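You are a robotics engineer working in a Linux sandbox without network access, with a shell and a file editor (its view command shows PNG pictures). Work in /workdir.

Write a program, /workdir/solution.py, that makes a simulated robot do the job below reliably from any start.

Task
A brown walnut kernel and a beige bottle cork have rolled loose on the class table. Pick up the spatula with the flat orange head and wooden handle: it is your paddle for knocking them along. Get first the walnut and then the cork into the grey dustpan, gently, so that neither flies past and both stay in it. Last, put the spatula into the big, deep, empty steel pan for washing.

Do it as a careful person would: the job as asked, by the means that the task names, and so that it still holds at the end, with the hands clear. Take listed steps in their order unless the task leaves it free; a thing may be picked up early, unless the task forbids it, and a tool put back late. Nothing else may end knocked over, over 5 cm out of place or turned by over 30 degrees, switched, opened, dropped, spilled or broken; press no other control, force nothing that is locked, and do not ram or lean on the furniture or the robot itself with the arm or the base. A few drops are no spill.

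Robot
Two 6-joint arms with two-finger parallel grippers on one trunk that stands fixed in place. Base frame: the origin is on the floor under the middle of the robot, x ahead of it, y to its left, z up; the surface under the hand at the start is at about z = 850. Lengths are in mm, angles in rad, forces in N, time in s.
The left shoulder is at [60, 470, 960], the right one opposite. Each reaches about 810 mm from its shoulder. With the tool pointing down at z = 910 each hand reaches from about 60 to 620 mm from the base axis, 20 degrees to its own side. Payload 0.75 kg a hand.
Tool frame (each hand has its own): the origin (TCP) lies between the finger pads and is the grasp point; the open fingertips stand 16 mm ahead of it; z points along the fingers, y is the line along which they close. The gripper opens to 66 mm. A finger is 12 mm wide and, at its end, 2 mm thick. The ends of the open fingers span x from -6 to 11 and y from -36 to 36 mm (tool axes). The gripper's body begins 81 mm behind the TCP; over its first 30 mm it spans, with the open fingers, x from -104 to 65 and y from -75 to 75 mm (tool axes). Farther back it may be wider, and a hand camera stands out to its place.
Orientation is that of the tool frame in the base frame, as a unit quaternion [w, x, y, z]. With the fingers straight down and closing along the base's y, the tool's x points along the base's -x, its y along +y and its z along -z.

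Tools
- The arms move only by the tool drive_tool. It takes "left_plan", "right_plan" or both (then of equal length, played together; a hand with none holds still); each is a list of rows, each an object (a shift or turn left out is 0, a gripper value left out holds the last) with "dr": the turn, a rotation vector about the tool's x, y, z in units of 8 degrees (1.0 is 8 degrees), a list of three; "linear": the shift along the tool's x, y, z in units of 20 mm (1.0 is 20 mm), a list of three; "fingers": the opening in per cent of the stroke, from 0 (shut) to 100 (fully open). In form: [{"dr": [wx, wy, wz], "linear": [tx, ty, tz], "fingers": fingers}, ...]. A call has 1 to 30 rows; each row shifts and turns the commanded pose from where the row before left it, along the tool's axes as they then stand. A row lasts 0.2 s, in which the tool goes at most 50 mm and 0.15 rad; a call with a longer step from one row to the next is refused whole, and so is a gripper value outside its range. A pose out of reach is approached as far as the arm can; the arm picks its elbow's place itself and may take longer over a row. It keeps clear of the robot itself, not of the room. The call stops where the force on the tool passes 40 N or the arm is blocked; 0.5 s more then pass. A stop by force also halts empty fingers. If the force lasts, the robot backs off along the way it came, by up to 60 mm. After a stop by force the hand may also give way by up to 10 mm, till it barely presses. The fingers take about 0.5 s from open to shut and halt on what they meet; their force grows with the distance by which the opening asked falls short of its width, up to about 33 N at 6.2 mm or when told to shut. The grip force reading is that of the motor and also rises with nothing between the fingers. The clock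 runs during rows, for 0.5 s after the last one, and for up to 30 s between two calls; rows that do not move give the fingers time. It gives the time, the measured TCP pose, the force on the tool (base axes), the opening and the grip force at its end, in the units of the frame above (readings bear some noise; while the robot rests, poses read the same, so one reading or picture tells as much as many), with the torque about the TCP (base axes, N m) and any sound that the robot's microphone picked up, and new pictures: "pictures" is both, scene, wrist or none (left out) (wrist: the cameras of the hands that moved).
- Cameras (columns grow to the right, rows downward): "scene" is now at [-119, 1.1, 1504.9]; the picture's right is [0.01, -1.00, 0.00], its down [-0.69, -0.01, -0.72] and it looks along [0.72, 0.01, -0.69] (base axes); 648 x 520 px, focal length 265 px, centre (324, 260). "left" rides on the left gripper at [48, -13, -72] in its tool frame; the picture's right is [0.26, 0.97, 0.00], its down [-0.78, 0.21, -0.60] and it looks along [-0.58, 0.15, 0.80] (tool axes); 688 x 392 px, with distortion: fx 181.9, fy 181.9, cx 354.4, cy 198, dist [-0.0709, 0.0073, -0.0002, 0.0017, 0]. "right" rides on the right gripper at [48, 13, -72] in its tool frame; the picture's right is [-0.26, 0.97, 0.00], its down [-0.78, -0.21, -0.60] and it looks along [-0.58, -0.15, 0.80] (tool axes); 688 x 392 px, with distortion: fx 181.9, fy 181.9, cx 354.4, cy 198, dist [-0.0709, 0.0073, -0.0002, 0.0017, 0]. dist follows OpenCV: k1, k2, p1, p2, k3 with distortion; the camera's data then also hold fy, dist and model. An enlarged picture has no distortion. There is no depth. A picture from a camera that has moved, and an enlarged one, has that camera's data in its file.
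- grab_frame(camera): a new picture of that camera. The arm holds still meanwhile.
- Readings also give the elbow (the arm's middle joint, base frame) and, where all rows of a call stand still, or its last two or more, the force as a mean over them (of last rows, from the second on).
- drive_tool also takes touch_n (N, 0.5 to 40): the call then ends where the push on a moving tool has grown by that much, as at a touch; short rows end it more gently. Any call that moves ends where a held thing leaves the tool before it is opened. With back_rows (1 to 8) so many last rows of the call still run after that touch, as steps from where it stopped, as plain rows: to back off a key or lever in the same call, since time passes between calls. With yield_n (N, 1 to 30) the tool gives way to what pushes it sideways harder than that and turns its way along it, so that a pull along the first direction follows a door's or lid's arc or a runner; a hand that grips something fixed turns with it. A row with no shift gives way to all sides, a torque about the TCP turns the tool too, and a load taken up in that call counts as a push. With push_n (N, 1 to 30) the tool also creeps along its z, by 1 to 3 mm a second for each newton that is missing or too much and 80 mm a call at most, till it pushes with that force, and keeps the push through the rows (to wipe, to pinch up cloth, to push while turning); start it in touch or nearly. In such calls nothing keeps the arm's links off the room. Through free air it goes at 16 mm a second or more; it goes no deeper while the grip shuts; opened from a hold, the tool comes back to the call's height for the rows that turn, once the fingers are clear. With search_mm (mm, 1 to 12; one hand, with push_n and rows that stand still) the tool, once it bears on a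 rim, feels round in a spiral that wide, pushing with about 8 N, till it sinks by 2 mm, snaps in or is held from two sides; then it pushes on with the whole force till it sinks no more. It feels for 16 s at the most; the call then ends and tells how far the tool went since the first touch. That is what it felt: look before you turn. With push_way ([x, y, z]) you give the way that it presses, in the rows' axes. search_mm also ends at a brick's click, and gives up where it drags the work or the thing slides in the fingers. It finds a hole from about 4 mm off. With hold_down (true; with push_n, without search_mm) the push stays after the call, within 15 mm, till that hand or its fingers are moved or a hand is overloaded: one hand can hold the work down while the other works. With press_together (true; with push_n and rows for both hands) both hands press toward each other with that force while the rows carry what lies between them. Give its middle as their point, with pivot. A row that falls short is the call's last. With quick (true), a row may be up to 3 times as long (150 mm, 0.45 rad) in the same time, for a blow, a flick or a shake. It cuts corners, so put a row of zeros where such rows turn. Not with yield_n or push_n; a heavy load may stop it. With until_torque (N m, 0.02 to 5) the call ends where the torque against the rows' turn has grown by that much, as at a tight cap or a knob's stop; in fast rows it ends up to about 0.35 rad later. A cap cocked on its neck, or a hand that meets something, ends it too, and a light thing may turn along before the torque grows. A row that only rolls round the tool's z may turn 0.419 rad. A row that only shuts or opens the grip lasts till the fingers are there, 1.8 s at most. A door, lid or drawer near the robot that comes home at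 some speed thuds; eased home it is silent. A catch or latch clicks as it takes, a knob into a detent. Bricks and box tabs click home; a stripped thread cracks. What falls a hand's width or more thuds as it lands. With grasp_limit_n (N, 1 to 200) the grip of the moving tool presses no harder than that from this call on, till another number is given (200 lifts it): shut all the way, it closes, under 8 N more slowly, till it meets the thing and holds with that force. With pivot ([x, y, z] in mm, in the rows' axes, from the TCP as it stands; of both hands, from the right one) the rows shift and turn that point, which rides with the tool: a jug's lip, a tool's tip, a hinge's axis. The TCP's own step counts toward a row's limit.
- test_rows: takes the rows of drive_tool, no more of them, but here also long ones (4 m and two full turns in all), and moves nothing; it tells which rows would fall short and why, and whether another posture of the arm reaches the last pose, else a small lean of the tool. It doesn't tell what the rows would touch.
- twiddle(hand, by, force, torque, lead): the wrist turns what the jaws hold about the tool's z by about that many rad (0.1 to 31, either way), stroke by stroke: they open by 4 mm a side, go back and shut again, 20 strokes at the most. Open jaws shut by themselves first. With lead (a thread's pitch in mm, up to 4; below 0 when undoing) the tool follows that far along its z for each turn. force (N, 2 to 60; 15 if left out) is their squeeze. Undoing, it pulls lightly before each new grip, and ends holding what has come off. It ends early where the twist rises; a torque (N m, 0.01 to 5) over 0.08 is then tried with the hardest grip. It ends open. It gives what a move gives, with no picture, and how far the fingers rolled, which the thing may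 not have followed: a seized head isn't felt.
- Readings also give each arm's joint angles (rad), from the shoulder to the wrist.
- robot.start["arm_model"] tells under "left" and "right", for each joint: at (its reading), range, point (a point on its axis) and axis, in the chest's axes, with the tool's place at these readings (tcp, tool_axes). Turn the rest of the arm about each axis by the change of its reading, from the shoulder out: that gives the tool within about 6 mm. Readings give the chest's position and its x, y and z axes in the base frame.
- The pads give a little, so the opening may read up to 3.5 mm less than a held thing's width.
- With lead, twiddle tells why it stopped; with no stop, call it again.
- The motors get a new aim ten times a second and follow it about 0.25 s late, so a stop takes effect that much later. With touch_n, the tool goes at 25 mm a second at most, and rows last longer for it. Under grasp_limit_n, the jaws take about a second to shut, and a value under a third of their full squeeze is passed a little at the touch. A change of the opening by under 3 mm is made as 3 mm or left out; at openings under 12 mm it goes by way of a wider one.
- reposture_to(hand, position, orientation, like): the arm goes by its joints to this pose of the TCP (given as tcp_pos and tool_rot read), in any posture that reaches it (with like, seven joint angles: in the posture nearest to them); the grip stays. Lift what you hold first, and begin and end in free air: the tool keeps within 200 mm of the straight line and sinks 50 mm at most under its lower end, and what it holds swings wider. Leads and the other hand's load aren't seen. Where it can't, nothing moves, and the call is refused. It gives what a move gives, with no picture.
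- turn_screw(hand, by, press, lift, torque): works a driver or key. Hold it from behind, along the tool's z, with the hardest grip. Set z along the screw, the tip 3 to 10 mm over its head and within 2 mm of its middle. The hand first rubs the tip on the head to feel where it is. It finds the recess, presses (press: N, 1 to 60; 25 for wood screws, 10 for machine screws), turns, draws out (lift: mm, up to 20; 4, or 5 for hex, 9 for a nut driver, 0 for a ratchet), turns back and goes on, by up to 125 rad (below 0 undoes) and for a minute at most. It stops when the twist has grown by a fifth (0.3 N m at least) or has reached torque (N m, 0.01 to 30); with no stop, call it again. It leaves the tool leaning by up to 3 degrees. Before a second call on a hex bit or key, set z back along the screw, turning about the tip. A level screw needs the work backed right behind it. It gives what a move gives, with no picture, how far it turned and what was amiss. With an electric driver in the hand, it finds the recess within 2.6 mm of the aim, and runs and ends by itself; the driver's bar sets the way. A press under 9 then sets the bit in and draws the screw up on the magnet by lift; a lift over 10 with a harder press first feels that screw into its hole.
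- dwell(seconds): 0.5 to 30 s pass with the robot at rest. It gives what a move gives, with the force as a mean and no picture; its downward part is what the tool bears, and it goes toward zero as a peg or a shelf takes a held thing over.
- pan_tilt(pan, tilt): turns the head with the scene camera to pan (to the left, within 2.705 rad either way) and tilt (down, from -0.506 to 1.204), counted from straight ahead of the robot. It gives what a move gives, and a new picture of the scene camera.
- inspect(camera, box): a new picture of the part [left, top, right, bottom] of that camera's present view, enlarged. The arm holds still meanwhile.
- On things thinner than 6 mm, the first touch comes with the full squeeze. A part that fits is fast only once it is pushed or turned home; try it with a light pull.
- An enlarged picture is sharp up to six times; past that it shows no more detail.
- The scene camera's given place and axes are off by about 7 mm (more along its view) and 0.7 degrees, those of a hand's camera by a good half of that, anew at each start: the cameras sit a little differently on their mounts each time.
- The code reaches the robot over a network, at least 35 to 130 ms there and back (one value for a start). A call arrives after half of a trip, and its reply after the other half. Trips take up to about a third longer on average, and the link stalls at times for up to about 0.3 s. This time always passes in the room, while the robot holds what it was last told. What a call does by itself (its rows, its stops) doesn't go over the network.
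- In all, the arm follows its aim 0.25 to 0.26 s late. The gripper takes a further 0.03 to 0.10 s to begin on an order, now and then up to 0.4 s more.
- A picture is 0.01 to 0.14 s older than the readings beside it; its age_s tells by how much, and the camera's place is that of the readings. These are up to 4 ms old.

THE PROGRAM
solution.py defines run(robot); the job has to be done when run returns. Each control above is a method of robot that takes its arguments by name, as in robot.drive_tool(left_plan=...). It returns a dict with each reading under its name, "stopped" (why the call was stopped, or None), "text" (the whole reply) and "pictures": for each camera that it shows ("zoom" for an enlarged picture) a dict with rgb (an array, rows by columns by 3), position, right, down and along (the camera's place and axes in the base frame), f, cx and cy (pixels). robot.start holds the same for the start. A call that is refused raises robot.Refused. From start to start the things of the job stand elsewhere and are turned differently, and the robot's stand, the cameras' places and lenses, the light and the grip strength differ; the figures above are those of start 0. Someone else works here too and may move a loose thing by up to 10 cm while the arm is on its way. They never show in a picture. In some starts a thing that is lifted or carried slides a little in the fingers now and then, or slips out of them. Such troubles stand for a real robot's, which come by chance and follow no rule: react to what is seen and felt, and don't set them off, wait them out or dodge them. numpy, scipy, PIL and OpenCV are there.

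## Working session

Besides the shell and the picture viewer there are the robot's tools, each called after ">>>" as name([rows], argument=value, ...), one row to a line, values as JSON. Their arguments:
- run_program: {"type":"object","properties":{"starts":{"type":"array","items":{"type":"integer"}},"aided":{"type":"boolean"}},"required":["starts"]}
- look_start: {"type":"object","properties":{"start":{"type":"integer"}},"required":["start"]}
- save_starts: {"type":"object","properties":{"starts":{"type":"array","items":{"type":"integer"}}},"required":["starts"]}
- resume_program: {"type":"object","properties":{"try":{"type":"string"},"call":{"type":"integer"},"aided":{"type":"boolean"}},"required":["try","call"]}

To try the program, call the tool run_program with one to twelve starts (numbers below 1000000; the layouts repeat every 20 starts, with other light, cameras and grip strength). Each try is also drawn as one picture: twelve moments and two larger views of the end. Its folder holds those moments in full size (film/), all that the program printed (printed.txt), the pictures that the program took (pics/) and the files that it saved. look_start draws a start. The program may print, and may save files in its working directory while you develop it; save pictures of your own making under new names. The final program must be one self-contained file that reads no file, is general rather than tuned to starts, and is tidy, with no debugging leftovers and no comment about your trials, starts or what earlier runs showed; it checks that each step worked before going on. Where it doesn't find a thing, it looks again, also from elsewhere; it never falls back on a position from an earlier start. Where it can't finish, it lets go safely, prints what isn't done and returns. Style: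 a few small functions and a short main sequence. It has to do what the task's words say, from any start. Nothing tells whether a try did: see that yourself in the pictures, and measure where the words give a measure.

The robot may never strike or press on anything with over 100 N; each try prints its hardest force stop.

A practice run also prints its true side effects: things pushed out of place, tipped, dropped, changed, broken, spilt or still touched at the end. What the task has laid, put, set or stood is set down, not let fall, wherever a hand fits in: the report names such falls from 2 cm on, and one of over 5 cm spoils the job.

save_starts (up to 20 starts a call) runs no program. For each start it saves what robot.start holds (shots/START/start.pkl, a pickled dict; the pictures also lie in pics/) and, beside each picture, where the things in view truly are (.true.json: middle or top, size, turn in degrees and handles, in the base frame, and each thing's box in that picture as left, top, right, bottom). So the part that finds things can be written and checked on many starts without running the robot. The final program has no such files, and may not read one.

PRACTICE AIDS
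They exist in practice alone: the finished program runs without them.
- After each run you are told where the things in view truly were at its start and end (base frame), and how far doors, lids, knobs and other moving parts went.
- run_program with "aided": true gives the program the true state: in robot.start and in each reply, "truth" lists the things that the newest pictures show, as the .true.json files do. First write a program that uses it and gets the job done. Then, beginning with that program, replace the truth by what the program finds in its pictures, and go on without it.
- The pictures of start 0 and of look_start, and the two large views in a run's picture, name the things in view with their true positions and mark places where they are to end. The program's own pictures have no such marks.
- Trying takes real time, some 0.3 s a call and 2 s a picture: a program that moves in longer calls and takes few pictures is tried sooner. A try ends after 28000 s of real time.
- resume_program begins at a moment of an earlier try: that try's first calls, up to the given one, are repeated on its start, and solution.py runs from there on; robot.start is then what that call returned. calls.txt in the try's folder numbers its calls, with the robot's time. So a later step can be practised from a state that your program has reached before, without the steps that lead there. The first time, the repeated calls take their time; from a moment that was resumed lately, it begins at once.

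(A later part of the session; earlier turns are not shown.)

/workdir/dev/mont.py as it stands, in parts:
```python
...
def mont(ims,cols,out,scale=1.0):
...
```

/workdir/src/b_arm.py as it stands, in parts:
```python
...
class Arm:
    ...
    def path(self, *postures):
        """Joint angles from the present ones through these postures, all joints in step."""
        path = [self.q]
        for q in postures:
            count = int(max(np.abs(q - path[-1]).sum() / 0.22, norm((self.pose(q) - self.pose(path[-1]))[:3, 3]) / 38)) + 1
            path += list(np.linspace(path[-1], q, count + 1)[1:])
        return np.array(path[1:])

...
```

```bash
cd /workdir && ls runs/033_start510 && ls runs/033_start510/pics | wc -l && head -c 1500 runs/033_start510/calls.txt && echo && grep -n -i "repost\|stop" runs/033_start510/calls.txt | cut -c1-200; echo; grep -n -i "repost\|stop" runs/033_start517/calls.txt | cut -c1-200; cat dev/f.sh; cat dev/brief.sh; cat build.sh final.sh; ls dev
```

```text
calls.txt
film
film.png
pics
printed.txt
solution.py
382
1 1.3 s pan_tilt
2 3.1 s reposture_to
3 5.2 s reposture_to
4 5.3 s inspect
5 5.5 s inspect
6 13.6 s drive_tool
7 13.7 s grab_frame
8 18.9 s drive_tool
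9 19.0 s grab_frame
10 25.8 s drive_tool
11 31.6 s drive_tool
12 31.8 s grab_frame
13 38.5 s drive_tool
14 40.9 s drive_tool
15 48.8 s drive_tool
16 48.9 s grab_frame
17 54.1 s drive_tool
18 54.2 s grab_frame
19 61.0 s drive_tool
20 66.8 s drive_tool
21 67.0 s grab_frame
22 73.6 s drive_tool
23 77.9 s drive_tool
24 82.6 s reposture_to
25 83.5 s reposture_to
26 83.6 s inspect
27 83.8 s inspect
28 101.4 s drive_tool
29 104.4 s drive_tool
30 104.5 s grab_frame
31 105.7 s inspect
32 107.0 s drive_tool
33 108.2 s drive_tool
34 109.2 s drive_tool
35 110.2 s drive_tool
36 112.1 s drive_tool
37 118.6 s drive_tool
38 118.7 s grab_frame
39 119.1 s inspect
40 119.3 s inspect
41 132.6 s drive_tool
42 134.8 s drive_tool
43 135.0 s grab_frame
44 136.1 s inspect
45 137.3 s drive_tool
46 138.3 s drive_tool
47 139.6 s drive_tool
48 141.0 s drive_tool
49 142.1 s drive_tool
50 142.9 s drive_tool
51 143.7 s drive_tool
52 144.6 s drive_tool
53 146.0 s drive_tool
54 147.4 s drive_tool
55 148.9 s drive_tool
56 150.3 s drive_tool
57 151.2 s drive_tool
58 152.2 s drive_tool
59 153.4 s drive_tool
60 160.2 s drive_tool
61 163.8 s drive_tool
62 163.9 s grab_frame
63 164.4 s inspect
64 164.7 s inspect
65 175.1 s drive_tool
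66 175.2 s grab_frame
67 176.4 s inspect
68 177.7 s drive_tool
69 178.5 s drive_tool
70 179.6 s drive_tool
71 180.8 s drive_tool
72 182
2:2 3.1 s reposture_to
3:3 5.2 s reposture_to
24:24 82.6 s reposture_to
25:25 83.5 s reposture_to
172:172 343.6 s reposture_to
342:342 652.4 s reposture_to

2:2 3.6 s reposture_to
3:3 5.7 s reposture_to
24:24 82.2 s reposture_to
25:25 83.0 s reposture_to
f () 
{ 
    awk -v a=$2 -v b=$3 '{ if ($3 ~ /^#/) n=substr($3,2)+0; if(n>=a&&n<=b)print}' runs/$1/debug.txt | grep -vE "^(left|right|chest|head)|things |  *pan 0|dustpan 0|fit \[" | cut -c1-230
}
#!/bin/bash
# compact story of a run
grep -E "PUSH|TROUBLE|shift|relay|gripped|release|handle|slid|flicked|seat angle|washed|startled|STOP|SOUND|CRASH|END|SCENE" runs/$1/debug.txt | python3 -c "
import sys,re
o=[]
for l in sys.stdin:
    m=re.match(r'\s*\d+\s+(\d+) #(\d+)\s+(.*)',l); t,n,s=m.groups()
    if s.startswith('SCENE'): o.append('\n#%s D%s'%(n,re.search(r'\((.*?)\)',s).group(1).replace(' t0','').replace(' 32 ',' ')))
    elif s.startswith('PUSH'):
        m=re.match(r'PUSH (\w)\w+ \[(.*?)\] \[(.*?)\] (\S+) depth (\S+) (\S+) gap (\S+)',s); f=lambda x:','.join('%.0f'%float(v) for v in x.split())
        o.append('P%s(%s>%s L%s d%s g%s)'%(m[1],f(m[2]),f(m[3]),f(m[4]),'-' if 'inf' in m[5] else f(m[5]),f(m[7])))
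    elif s.startswith('seat'): m=re.match(r'seat angle (\S+) pad \[\s*(\S+)',s); o.append('a%.0f/%.0f'%(float(m[1]),-float(m[2])))
    elif s.startswith('flicked'): o.append('flick '+re.search(s.split()[1][0].upper()+r' (\(.*?\))',s[20:]).group(1))
    elif s.startswith('shift'): o.append(re.sub(r'\s+',' ',s.replace('shift ','s').replace('.','')))
    elif s.startswith(('release','handle','slid','gripped')): o.append(s.split()[0])
    else: o.append(s[:100])
print(*o)
"
#!/bin/bash
cd /workdir; cat src/a_geom.py dev/dbg.py src/b_arm.py src/c_fit.py src/d_plan.py src/e_job.py $1 dev/tail.py > solution.py; python3 -c "exec(open('solution.py').read())"
#!/bin/bash
cd /workdir; cat src/a_geom.py src/b_arm.py src/c_fit.py src/d_plan.py src/e_job.py | grep -vE '^\s*(DEBUG[A-Z_]*|KEEP)\(' > ${1:-solution.py}
python3 -c "exec(open('${1:-solution.py}').read())"; grep -nE "DEBUG|KEEP" ${1:-solution.py}; wc -l ${1:-solution.py}; awk 'length>130' ${1:-solution.py} | wc -l
base.py
brief.sh
cache.py
data.py
dbg.py
dbgv.sh
ds.py
e1.py
e10.py
e11.py
e12.py
e13.py
e2.py
e3.py
e4.py
e5.py
e6.py
e7.py
e8.py
e9.py
f.sh
fit1.py
hoverv.py
hv.py
lib.py
mk.sh
mont.py
reg0.py
reg1.py
seatv.py
sheet.py
strokes.sh
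surv.pkl
sv.py
t_all.py
t_alpha.py
t_c1.py
t_c2.py
t_c3.py
t_c4.py
t_c5.py
t_cal.py
t_cal2.py
t_fail.py
t_feat.py
t_fl.py
t_grasp.py
t_hand.py
t_home.py
t_hover.py
t_look.py
t_mat.py
t_merge.py
t_pan.py
t_ph.py
t_prop.py
t_push.py
t_rel.py
t_s1.py
t_s2.py
t_s3.py
t_scene.py
t_seat.py
t_seat2.py
t_seat3.py
t_shift.py
t_slides.py
t_things.py
t_tilt.py
t_travel.py
t_wall.py
t_wb.py
t_wb2.py
t_wb3.py
t_y.py
t_y2.py
t_y3.py
t_y4.py
tail.py
```

```bash
cd /workdir && ls runs/033_start510/pics | grep png | tr '\n' ' '; echo; sed -n 318,380p runs/033_start510/calls.txt | awk '{printf "%s:%s:%s ", $1,$2,substr($4,1,5)}'; echo; cat dev/sheet.py; cat dev/mont.py; cat runs/033_start510/pics/$(ls runs/033_start510/pics | grep json | sed -n 100p)
```

```text
000_left.png 000_right.png 000_scene.png 001_scene.png 004_zoom.png 005_zoom.png 008_left.png 011_left.png 016_left.png 022_right.png 025_right.png 030_right.png 037_zoom.png 038_zoom.png 042_left.png 043_zoom.png 052_left.png 053_zoom.png 054_zoom.png 058_left.png 059_zoom.png 080_left.png 081_zoom.png 082_zoom.png 085_left.png 086_zoom.png 101_left.png 102_zoom.png 103_zoom.png 108_left.png 109_zoom.png 119_zoom.png 122_zoom.png 124_zoom.png 127_zoom.png 129_zoom.png 131_zoom.png 138_left.png 139_zoom.png 140_zoom.png 145_left.png 146_zoom.png 154_zoom.png 156_zoom.png 158_zoom.png 160_zoom.png 162_zoom.png 164_zoom.png 166_zoom.png 168_zoom.png 170_zoom.png 172_zoom.png 175_zoom.png 177_zoom.png 179_zoom.png 186_left.png 187_zoom.png 188_zoom.png 192_left.png 193_zoom.png 205_zoom.png 206_zoom.png 208_left.png 209_zoom.png 217_left.png 218_zoom.png 219_zoom.png 223_left.png 224_zoom.png 247_left.png 248_zoom.png 249_zoom.png 252_left.png 253_zoom.png 274_left.png 275_zoom.png 276_zoom.png 280_left.png 281_zoom.png 290_zoom.png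 294_zoom.png 296_zoom.png 298_zoom.png 305_left.png 306_zoom.png 307_zoom.png 310_left.png 311_zoom.png 319_zoom.png 321_zoom.png 323_zoom.png 325_zoom.png 327_zoom.png 329_zoom.png 331_zoom.png 333_zoom.png 335_zoom.png 337_zoom.png 339_zoom.png 346_left.png 347_zoom.png 348_zoom.png 351_left.png 352_zoom.png 362_zoom.png 363_zoom.png 365_right.png 366_zoom.png 375_right.png 376_zoom.png 377_zoom.png 379_right.png 380_zoom.png 385_right.png 386_zoom.png 387_zoom.png 390_right.png 391_zoom.png 394_right.png 395_zoom.png 396_zoom.png 400_right.png 401_zoom.png 416_right.png 419_zoom.png 420_zoom.png 424_right.png 426_left.png 428_left.png 430_left.png 432_left.png 434_left.png 439_right.png 441_right.png 443_right.png 445_right.png 447_right.png 448_zoom.png 449_zoom.png 451_right.png 454_left.png 456_left.png 458_left.png 460_left.png 462_left.png 465_right.png 467_right.png 469_right.png 472_right.png 474_right.png 475_zoom.png 476_zoom.png 478_right.png 480_left.png 482_left.png 484_left.png 486_left.png 488_left.png 492_right.png 494_right.png 496_right.png 498_right.png 500_right.png 501_zoom.png 502_zoom.png 504_right.png 506_left.png 508_left.png 511_left.png 513_left.png 515_left.png 518_right.png 520_right.png 522_right.png 524_right.png 526_right.png 527_zoom.png 528_zoom.png 531_right.png 533_left.png 535_left.png 537_left.png 539_left.png 541_left.png 544_right.png 546_right.png 548_right.png 551_right.png 553_right.png 554_zoom.png 555_zoom.png 
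318:608.3:drive 319:609.6:drive 320:611.2:drive 321:616.7:drive 322:616.9:inspe 323:617.1:inspe 324:625.9:drive 325:626.0:grab_ 326:626.9:inspe 327:628.1:drive 328:629.4:drive 329:630.5:drive 330:631.4:drive 331:632.2:drive 332:633.2:drive 333:635.0:drive 334:640.3:drive 335:640.4:grab_ 336:641.0:inspe 337:641.1:inspe 338:648.1:drive 339:648.2:grab_ 340:649.2:inspe 341:651.5:drive 342:652.4:repos 343:656.5:drive 344:656.6:grab_ 345:656.9:inspe 346:657.1:inspe 347:667.2:drive 348:671.0:drive 349:671.1:grab_ 350:672.0:inspe 351:678.9:drive 352:683.0:drive 353:683.1:grab_ 354:683.4:inspe 355:683.6:inspe 356:694.0:drive 357:698.2:drive 358:698.4:grab_ 359:699.4:inspe 360:701.9:drive 361:703.6:drive 362:704.5:drive 363:705.7:drive 364:706.5:drive 365:707.3:drive 366:708.2:drive 367:709.4:drive 368:710.2:drive 369:711.1:drive 370:711.9:drive 371:712.8:drive 372:715.7:drive 373:717.3:drive 374:717.4:grab_ 375:725.6:drive 376:728.3:drive 377:728.4:inspe 378:728.6:inspe 379:739.2:drive 380:742.2:drive 
import sys,pickle,cv2,numpy as np
sys.path.insert(0,'/workdir/dev')
from mont import mont
def sheet(run,tag,cols,scale,sel=None,out='/workdir/v/a.png'):
    L=pickle.load(open(run+'/log.pkl','rb')); ims=[]
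    for i,(t,k) in enumerate([x for x in L if x[0]==tag]):
        if sel and i not in sel: continue
        im=np.ascontiguousarray(k['v']['rgb'][...,::-1]); cv2.putText(im,f"{i} {k.get('tag2','')}",(5,28),0,0.9,(0,255,0),2); ims.append(im)
    mont(ims,cols,out,scale)
if __name__=='__main__':
    sheet(sys.argv[1],sys.argv[2],int(sys.argv[3]),float(sys.argv[4]),eval(sys.argv[5]) if len(sys.argv)>5 else None,*sys.argv[6:])
import sys,cv2,numpy as np
def mont(ims,cols,out,scale=1.0):
    ims=[cv2.imread(i) if isinstance(i,str) else i for i in ims]
    ims=[cv2.resize(i,None,fx=scale,fy=scale,interpolation=cv2.INTER_AREA if scale<1 else cv2.INTER_CUBIC) if scale!=1 else i for i in ims]
    h=max(i.shape[0] for i in ims); w=max(i.shape[1] for i in ims)
    rows=(len(ims)+cols-1)//cols
    M=np.zeros((rows*h,cols*w,3),np.uint8)
    for k,i in enumerate(ims):
        if i.ndim==2: i=np.dstack([i]*3)
        M[k//cols*h:k//cols*h+i.shape[0],k%cols*w:k%cols*w+i.shape[1]]=i
    cv2.imwrite(out,M)
if __name__=='__main__':
    mont(sys.argv[4:],int(sys.argv[2]),sys.argv[1],float(sys.argv[3]))
{"position": [475.4, 522.9, 1227.4], "right": [-0.9645, -0.264, -0.0034], "down": [-0.2138, 0.7739, 0.5961], "along": [-0.1547, 0.5757, -0.8029], "f": 181.9, "cx": 354.4, "cy": 198.0, "fy": 181.9, "dist": [-0.0709, 0.0073, -0.0002, 0.0017, 0], "model": "radial", "age_s": 0.052}
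```

```bash
cd /workdir && cat > dev/pm.py <<'E'
import sys,glob,cv2,os,numpy as np
sys.path.insert(0,'/workdir/dev')
from mont import mont
run,a,b=sys.argv[1],int(sys.argv[2]),int(sys.argv[3]); cols=int(sys.argv[4]); sc=float(sys.argv[5]); pat=sys.argv[6] if len(sys.argv)>6 else ''
ims=[]
for f in sorted(glob.glob(f'/workdir/runs/{run}/pics/*{pat}*.png')):
    n=int(os.path.basename(f).split('_')[0])
    if a<=n<=b:
        im=cv2.imread(f); im=cv2.resize(im,(648,int(im.shape[0]*648/im.shape[1]))); cv2.putText(im,os.path.basename(f)[:-4],(5,35),0,1.2,(0,255,0),3); ims.append(im)
mont(ims,cols,'/workdir/v/a.png',sc); print(len(ims))
E
python3 dev/pm.py 033_start510 362 420 5 0.5
```

```text
22
```

View /workdir/v/a.png

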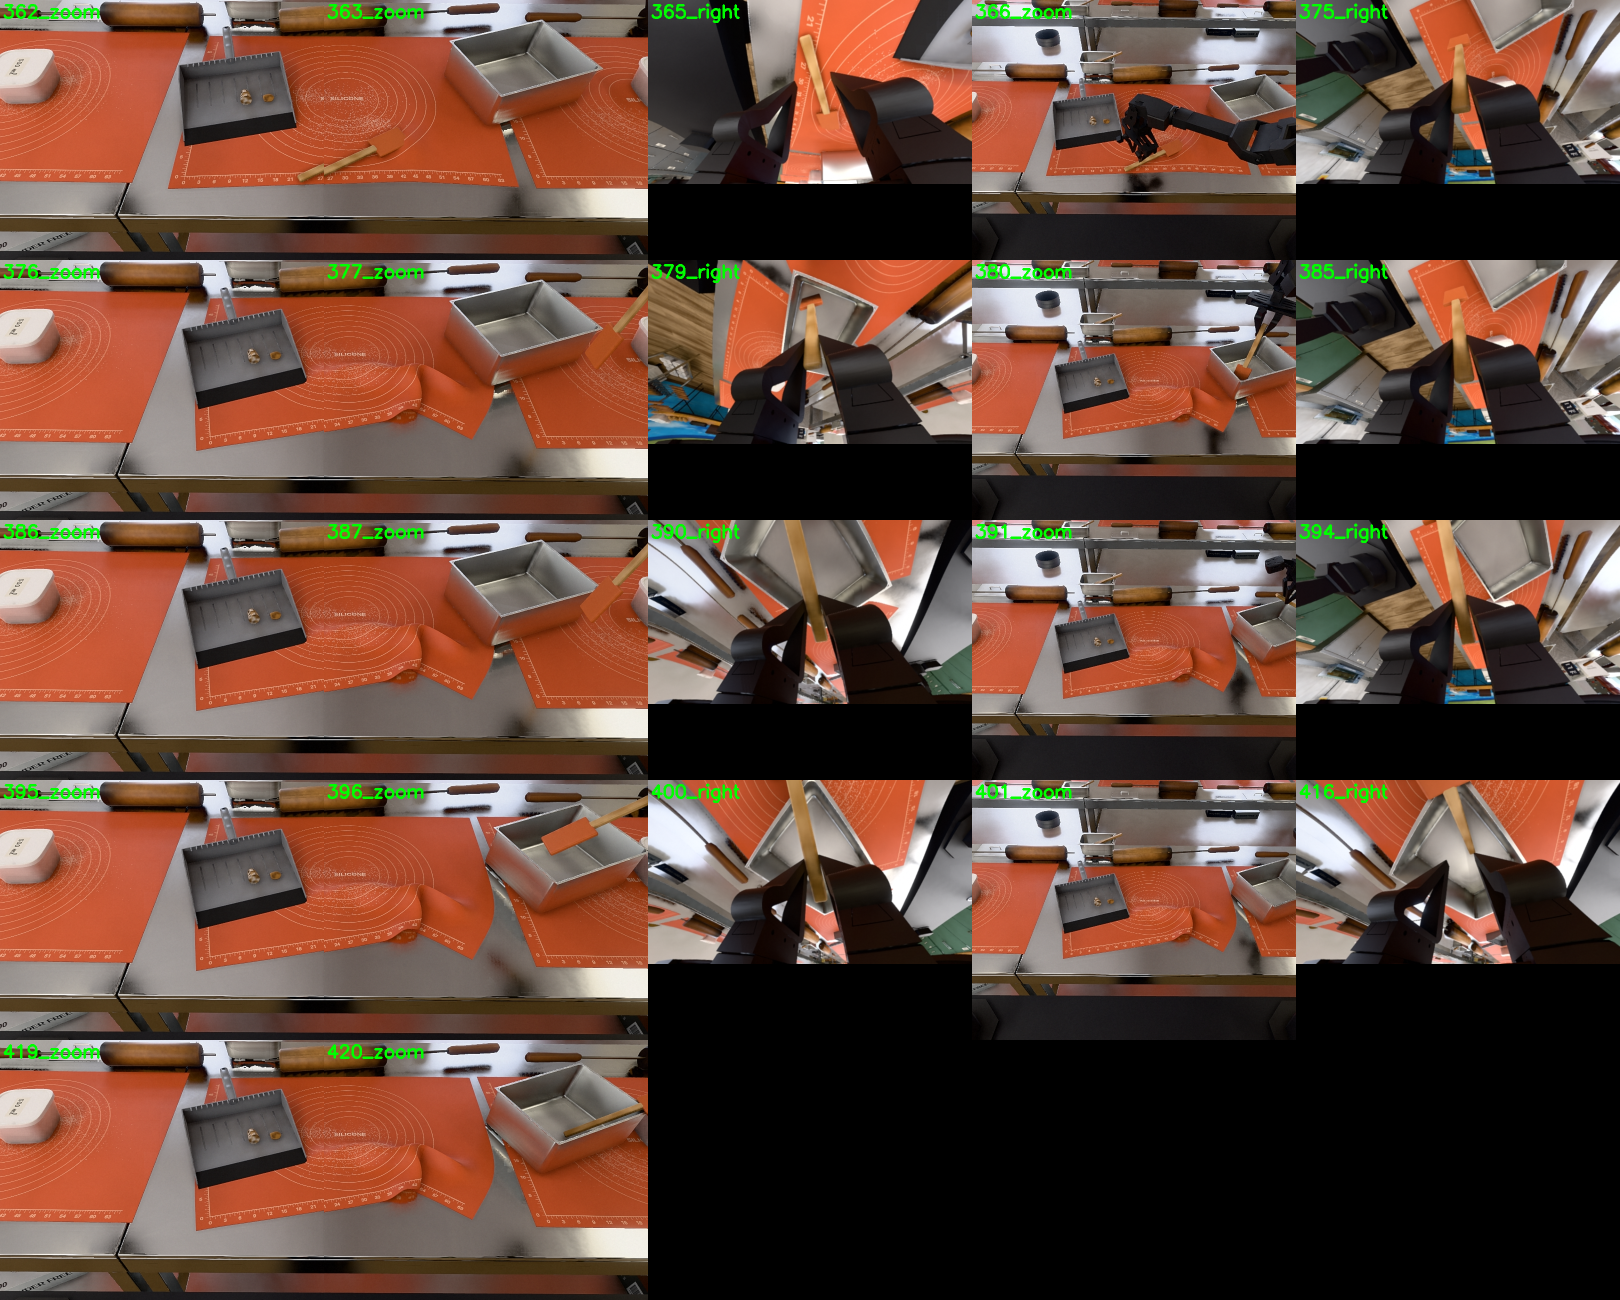

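```bash
cd /workdir && python3 dev/mont.py v/b.png 2 1.2 runs/033_start510/pics/{365_right,366_zoom,375_right,377_zoom,379_right,380_zoom}.png; ls runs/033_start517/pics | grep png | tr '\n' ' ' | sed 's/.png//g'; awk '$2>420 && $2<600 {printf "%s:%s:%s ", $1,$2,substr($4,1,2)}' runs/033_start517/calls.txt
```

```text
000_left 000_right 000_scene 001_scene 004_zoom 005_zoom 008_left 011_left 016_left 022_right 025_right 030_right 037_zoom 038_zoom 041_left 042_zoom 065_zoom 066_zoom 070_left 071_zoom 081_left 082_zoom 083_zoom 086_left 087_zoom 107_left 108_zoom 109_zoom 113_left 114_zoom 121_zoom 126_zoom 128_zoom 130_zoom 132_zoom 134_zoom 136_zoom 138_zoom 140_zoom 143_zoom 145_zoom 147_zoom 149_zoom 151_zoom 157_left 158_zoom 159_zoom 163_left 164_zoom 172_zoom 174_zoom 176_zoom 179_zoom 184_left 185_zoom 186_zoom 190_left 191_zoom 206_left 207_zoom 208_zoom 211_left 212_zoom 229_left 230_zoom 231_zoom 233_left 234_zoom 251_left 252_zoom 253_zoom 257_left 258_zoom 269_zoom 273_zoom 275_zoom 277_zoom 283_left 284_zoom 285_zoom 289_left 290_zoom 295_zoom 297_zoom 299_zoom 301_zoom 303_zoom 305_zoom 307_zoom 309_zoom 311_zoom 313_zoom 315_zoom 321_left 322_zoom 323_zoom 325_left 326_zoom 337_zoom 338_zoom 340_left 341_zoom 365_zoom 366_zoom 371_right 372_zoom 383_right 384_zoom 393_zoom 394_zoom 397_left 398_zoom 408_left 409_zoom 410_zoom 412_left 413_zoom 420_zoom 421_zoom 424_left 425_zoom 434_left 435_zoom 436_zoom 439_left 440_zoom 460_left 461_zoom 462_zoom 464_left 465_zoom 475_zoom 476_zoom 478_right 479_zoom 486_right 487_zoom 488_zoom 492_right 493_zoom 500_right 503_zoom 504_zoom 203:420.6:dr 204:421.9:dr 205:423.3:dr 206:424.4:dr 207:425.2:dr 208:426.1:dr 209:427.5:dr 210:428.9:dr 211:430.4:dr 212:431.9:dr 213:433.4:dr 214:434.2:dr 215:435.3:dr 216:436.6:dr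 217:441.7:dr 218:442.1:gr 219:442.4:in 220:442.6:in 221:454.7:dr 222:457.6:dr 223:457.8:gr 224:458.9:in 225:460.0:dr 226:460.9:dr 227:462.4:dr 228:463.6:dr 229:465.1:dr 230:466.0:dr 231:466.8:dr 232:467.7:dr 233:468.5:dr 234:469.4:dr 235:469.5:in 236:471.1:dr 237:472.6:dr 238:473.7:dr 239:473.8:in 240:474.9:dr 241:475.0:in 242:476.1:dr 243:476.2:in 244:477.9:dr 245:479.1:dr 246:485.9:dr 247:488.6:dr 248:488.7:gr 249:489.4:in 250:489.6:in 251:501.7:dr 252:504.6:dr 253:504.8:gr 254:505.7:in 255:507.4:dr 256:508.7:dr 257:510.1:dr 258:511.1:dr 259:511.2:in 260:512.2:dr 261:512.4:in 262:513.7:dr 263:513.9:in 264:514.9:dr 265:515.1:in 266:516.5:dr 267:516.7:in 268:518.2:dr 269:518.3:in 270:519.8:dr 271:519.9:in 272:521.3:dr 273:521.5:in 274:522.9:dr 275:523.0:in 276:524.5:dr 277:524.6:in 278:525.9:dr 279:526.0:in 280:527.2:dr 281:528.6:dr 282:535.4:dr 283:538.4:dr 284:538.6:gr 285:539.0:in 286:539.2:in 287:548.4:dr 288:548.5:gr 289:549.4:in 290:550.8:dr 291:552.0:dr 292:553.4:dr 293:554.2:dr 294:555.0:dr 295:555.9:dr 296:557.0:dr 297:558.7:dr 298:563.8:dr 299:564.0:in 300:564.2:in 301:572.5:dr 302:572.7:gr 303:573.7:in 304:575.1:dr 305:576.5:dr 306:577.8:dr 307:578.7:dr 308:579.5:dr 309:580.4:dr 310:581.4:dr 311:583.1:dr 312:583.9:dr 313:584.9:dr 314:585.7:dr 315:587.2:dr 316:588.8:dr 317:590.3:dr 318:591.7:dr 319:593.0:dr 320:594.0:dr 321:595.1:dr 322:596.2:dr 323:597.7:dr 324:599.6:dr 
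```

View /workdir/v/b.png

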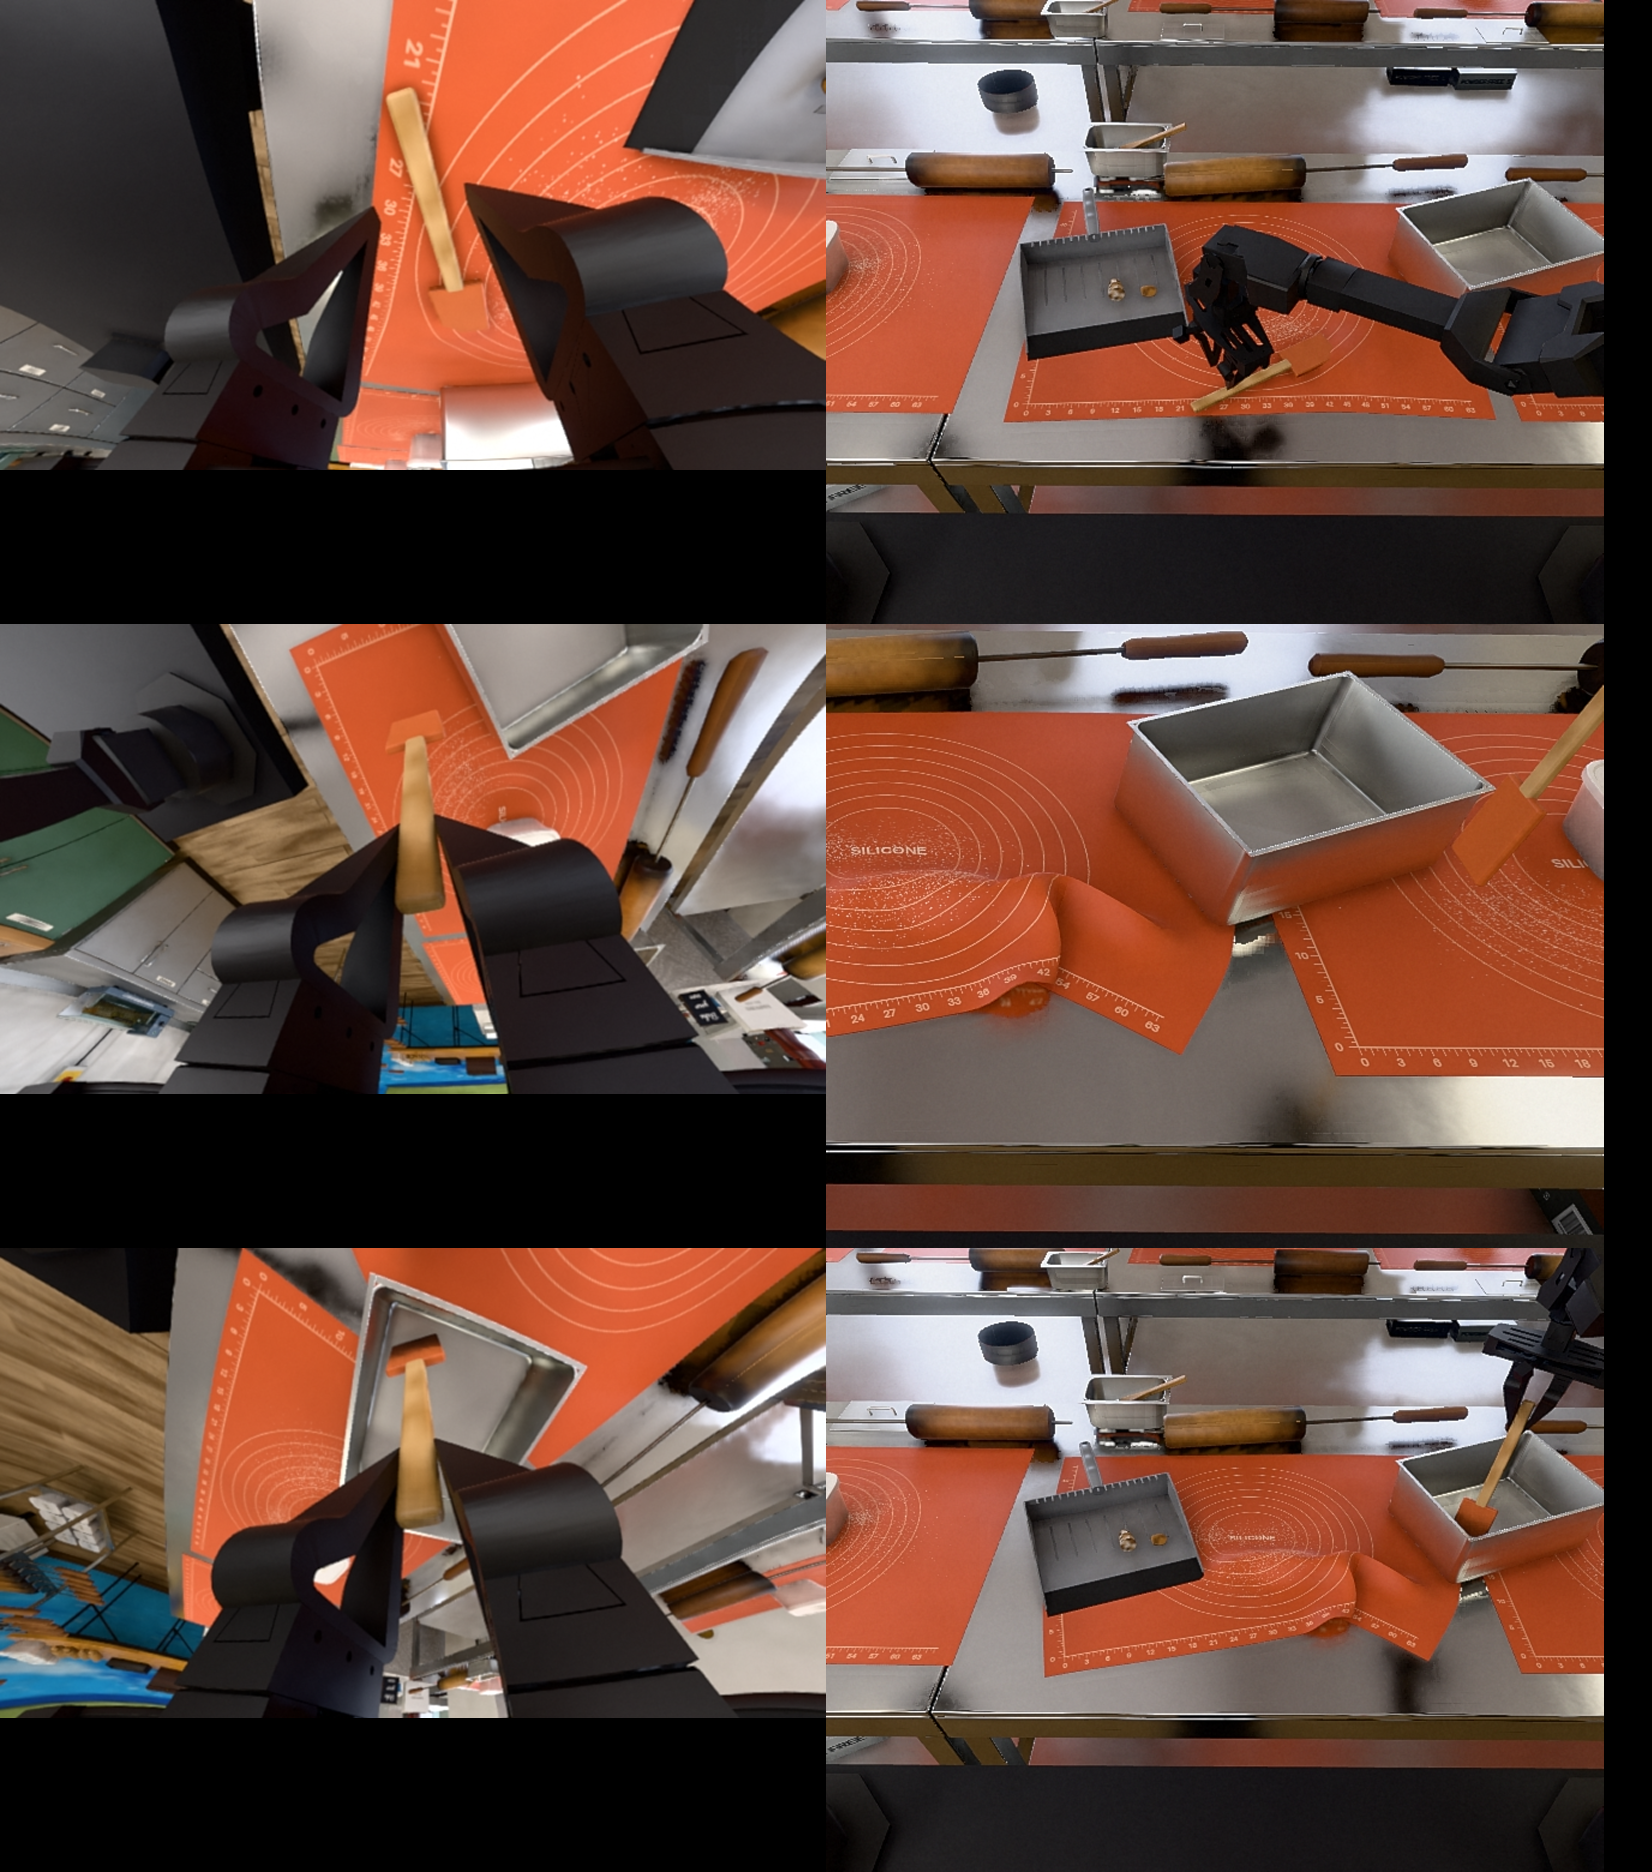

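```bash
cd /workdir && python3 dev/pm.py 033_start517 207 366 6 0.42 zoom; cat dev/dbg.py | head -120; cat dev/tail.py
```

```text
35
import pickle as _pk, time as _time, traceback as _tb
np.set_printoptions(precision=1, suppress=True, linewidth=190)
_LOG=[]; _OUT=[]; _T0=_time.time(); _TRUTH={}; _ST={'clock':0,'n':0,'pics':0}
def DEBUG(*a):
    s='%4.0f %4.0f #%d '%(_time.time()-_T0,_ST['clock'],_ST['n'])+' '.join(str(round(float(x),2) if isinstance(x,(float,np.floating)) else x) for x in a)
    if globals().get('ECHO'): print(s[13:])
    else:
        with open('debug.txt','a') as f: f.write(s+'\n')
def KEEP(tag,**k): _LOG.append((tag,dict(k,T=dict(_TRUTH),n=_ST['n'])))
def DUMP():
    _pk.dump(_LOG,open('log.pkl','wb'))
def DEBUG_ERR(arm,last): pass
def _yaw(P): return round(float(np.degrees(np.arctan2(P[1,0],P[0,0]))))
def _t(n): 
    t=_TRUTH.get(n); return '' if t is None else '(%d %d %d y%d t%d)'%(*t['centre'][:2],t['centre'][2]-851,t['yaw'],t['tilt'])
def DEBUG_SCENE(job):
    s=job.scene; KEEP('scene',v=vars(job.overview),x=job.calibration.x.copy(),s=dict(vars(s)),held=None if not job.holder else job.holder.pose()@job.seat)
    DEBUG('SCENE dp',put(s.dustpan,np.array([171.5,0,0]))[:2],_yaw(s.dustpan),_t('dustpan'),'pan',s.pan[:2,3],_yaw(s.pan),_t('deep steel pan'),'sp',None if s.spatula is None else (put(s.spatula,np.array([-117.5,0,0]))[:2],_yaw(s.spatula)),_t('dough spatula'))
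    DEBUG('      ',*[x for n,m in (('walnut','walnut kernel'),('cork','bottle cork')) for x in (n,None if s.things[n] is None else '%s in dp %s'%(s.things[n][:2],put(inv(s.dustpan),s.things[n])[:2]),_t(m))])
def _seat(seat): 
    S=(PAD-seat[:3,3])@seat[:3,:3]; return 'angle %.1f pad %s'%(np.degrees(np.arctan2(-seat[0,0],seat[2,0])),S)
def DEBUG_SEAT(job):
    KEEP('seat',x=job.calibration.x.copy(),side=job.holder.side,q=job.holder.q,seat=job.seat,before=job.first_seat); DEBUG('seat',_seat(job.seat),'gap',job.holder.gap)
def DEBUG_VIEW(tag,sight,solids,*a):
    im=sight.view.rgb[...,::-1].copy()
    for s in solids: cv2.polylines(im,[sight.hull(s).round().astype(np.int32)],True,(0,255,0),1)
    cv2.imwrite('dv_%03d_%s.png'%(_ST['n'],tag),im); KEEP('view_'+tag,v=vars(sight.view),solids=solids); DEBUG(tag,*a)
def DEBUG_TRUTH(job,tag,*a):
    if not _TRUTH: return
    if tag in('down','touched','flicked','release','sliding'):
        p=job.left.pose()[:3,3] if job.holder is not job.right else job.right.pose()[:3,3]
        job.left.robot.grab_frame(camera=(job.holder or job.left).side)
    out=[]
    if job.holder:
        W=job.holder.pose()@job.seat; t=_TRUTH['dough spatula']
        out=['tip',W[:2,3],'low %.1f true %.0f'%(put(W,bar(-235,0,52,8,0,0))[:,2].min()-TABLE,t['foot_top_z'][0]-TABLE),'cerr',put(W,np.array([-117.5,0,0]))-t['centre']]
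    DEBUG('   ',tag,*a,*out,'W',_t('walnut kernel'),'C',_t('bottle cork'),'D',_t('dustpan'))
class _Spy:
    def __init__(s,r): s._r=r; s.start=r.start; s.Refused=r.Refused; s._see(r.start)
    def _see(s,r):
        for t in r.get('truth') or []: _TRUTH[t['name']]=t
        _ST['clock']=r.get('clock',_ST['clock'])
    def __getattr__(s,k):
        def f(**a):
            _ST['n']+=1; r=getattr(s._r,k)(**a); s._see(r)
            for l in r['text'].split('\n'):
                if 'sound' in l.lower() or 'heard' in l.lower() or 'passed its limit' in l: DEBUG('SOUND',k,l[:150])
            return r
        return f
_run=run
def run(robot):
    try: _run(_Spy(robot))
    except Exception: DEBUG('CRASH',_tb.format_exc()); raise
    finally: DEBUG('END real %.0f'%(_time.time()-_T0)); DUMP()
```

View /workdir/v/a.png

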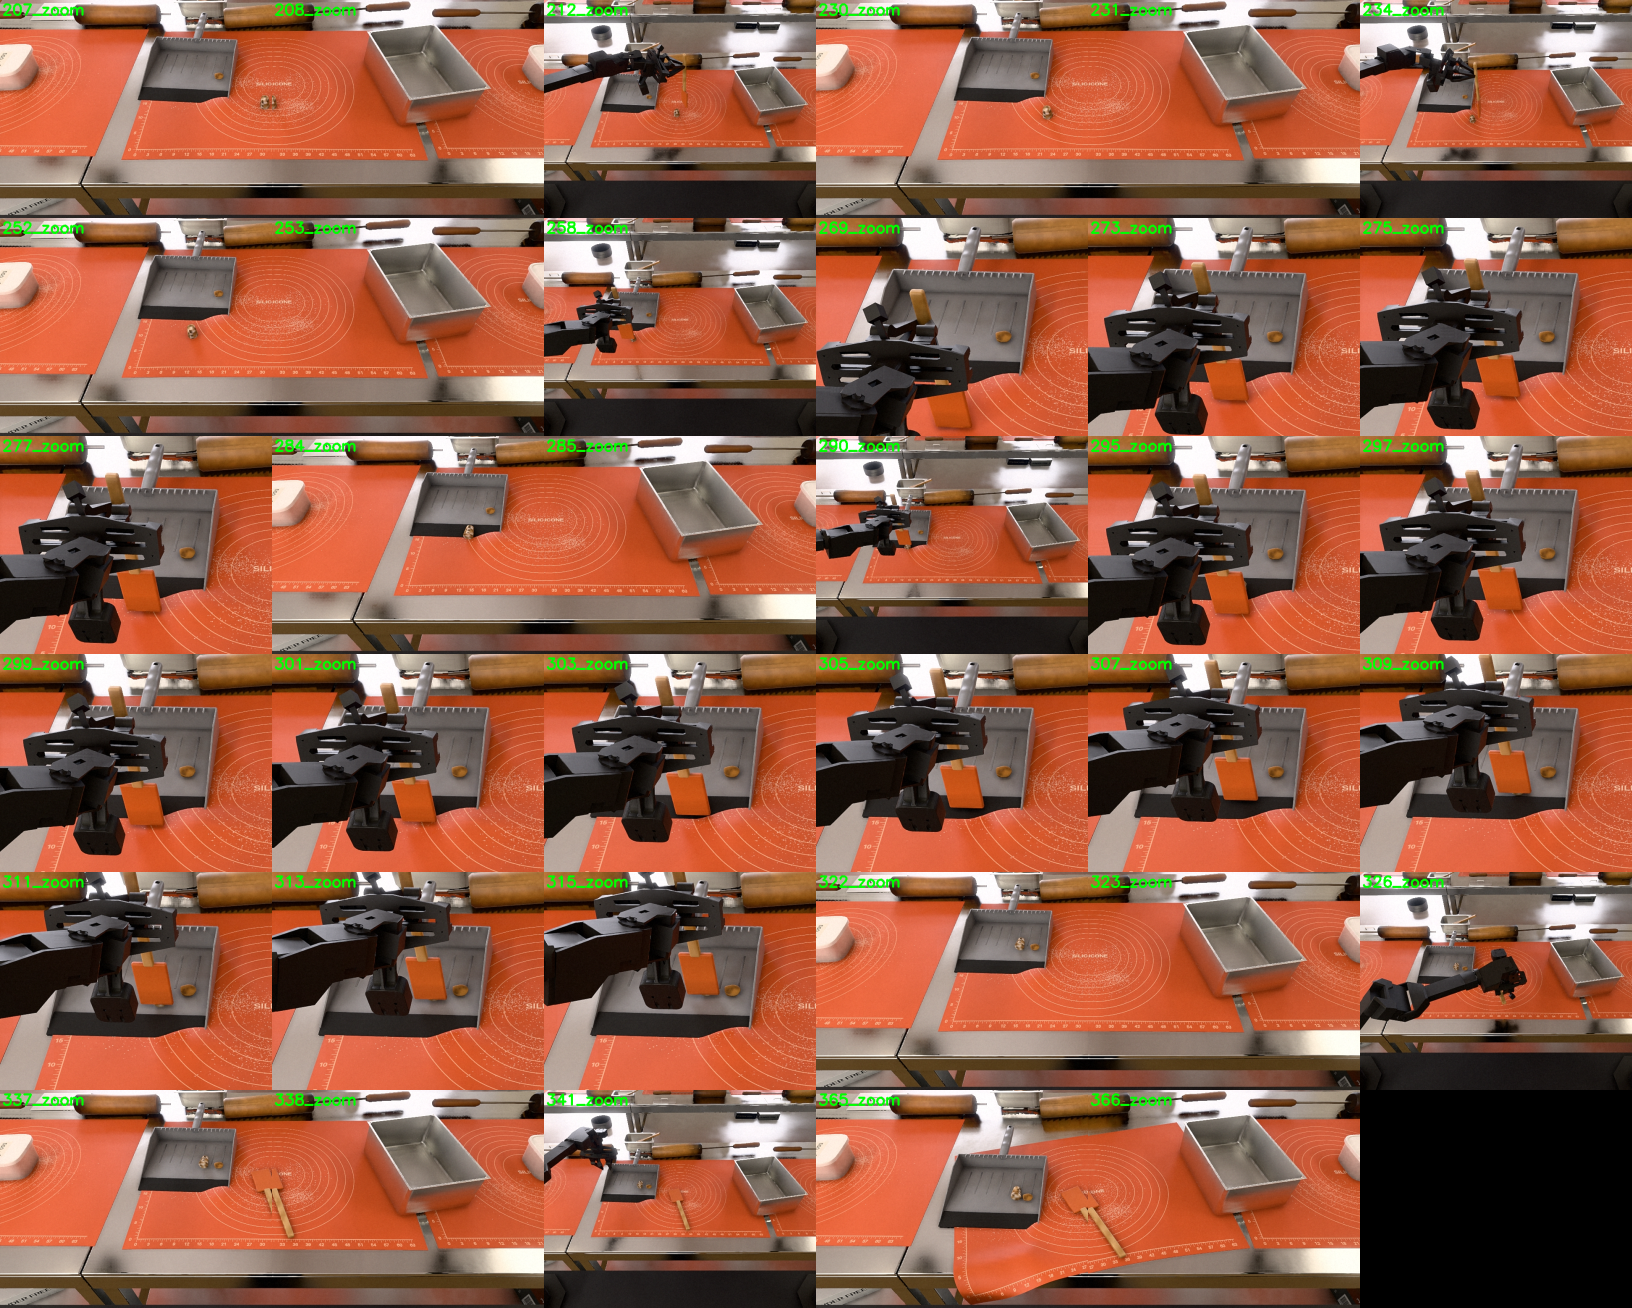

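```bash
cd /workdir; ls -ld --time-style=full-iso runs/033_start5{07,02}/film.png v/b.png | cut -c30-; python3 dev/pm.py 033_start517 37 208 6 0.42 zoom
```

```text
235 1970-01-01 00:00:00.000000000 +0000 runs/033_start502/film.png
306 1970-01-01 00:00:00.000000000 +0000 runs/033_start507/film.png
707 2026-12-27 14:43:01.836790212 +0000 v/b.png
38
```

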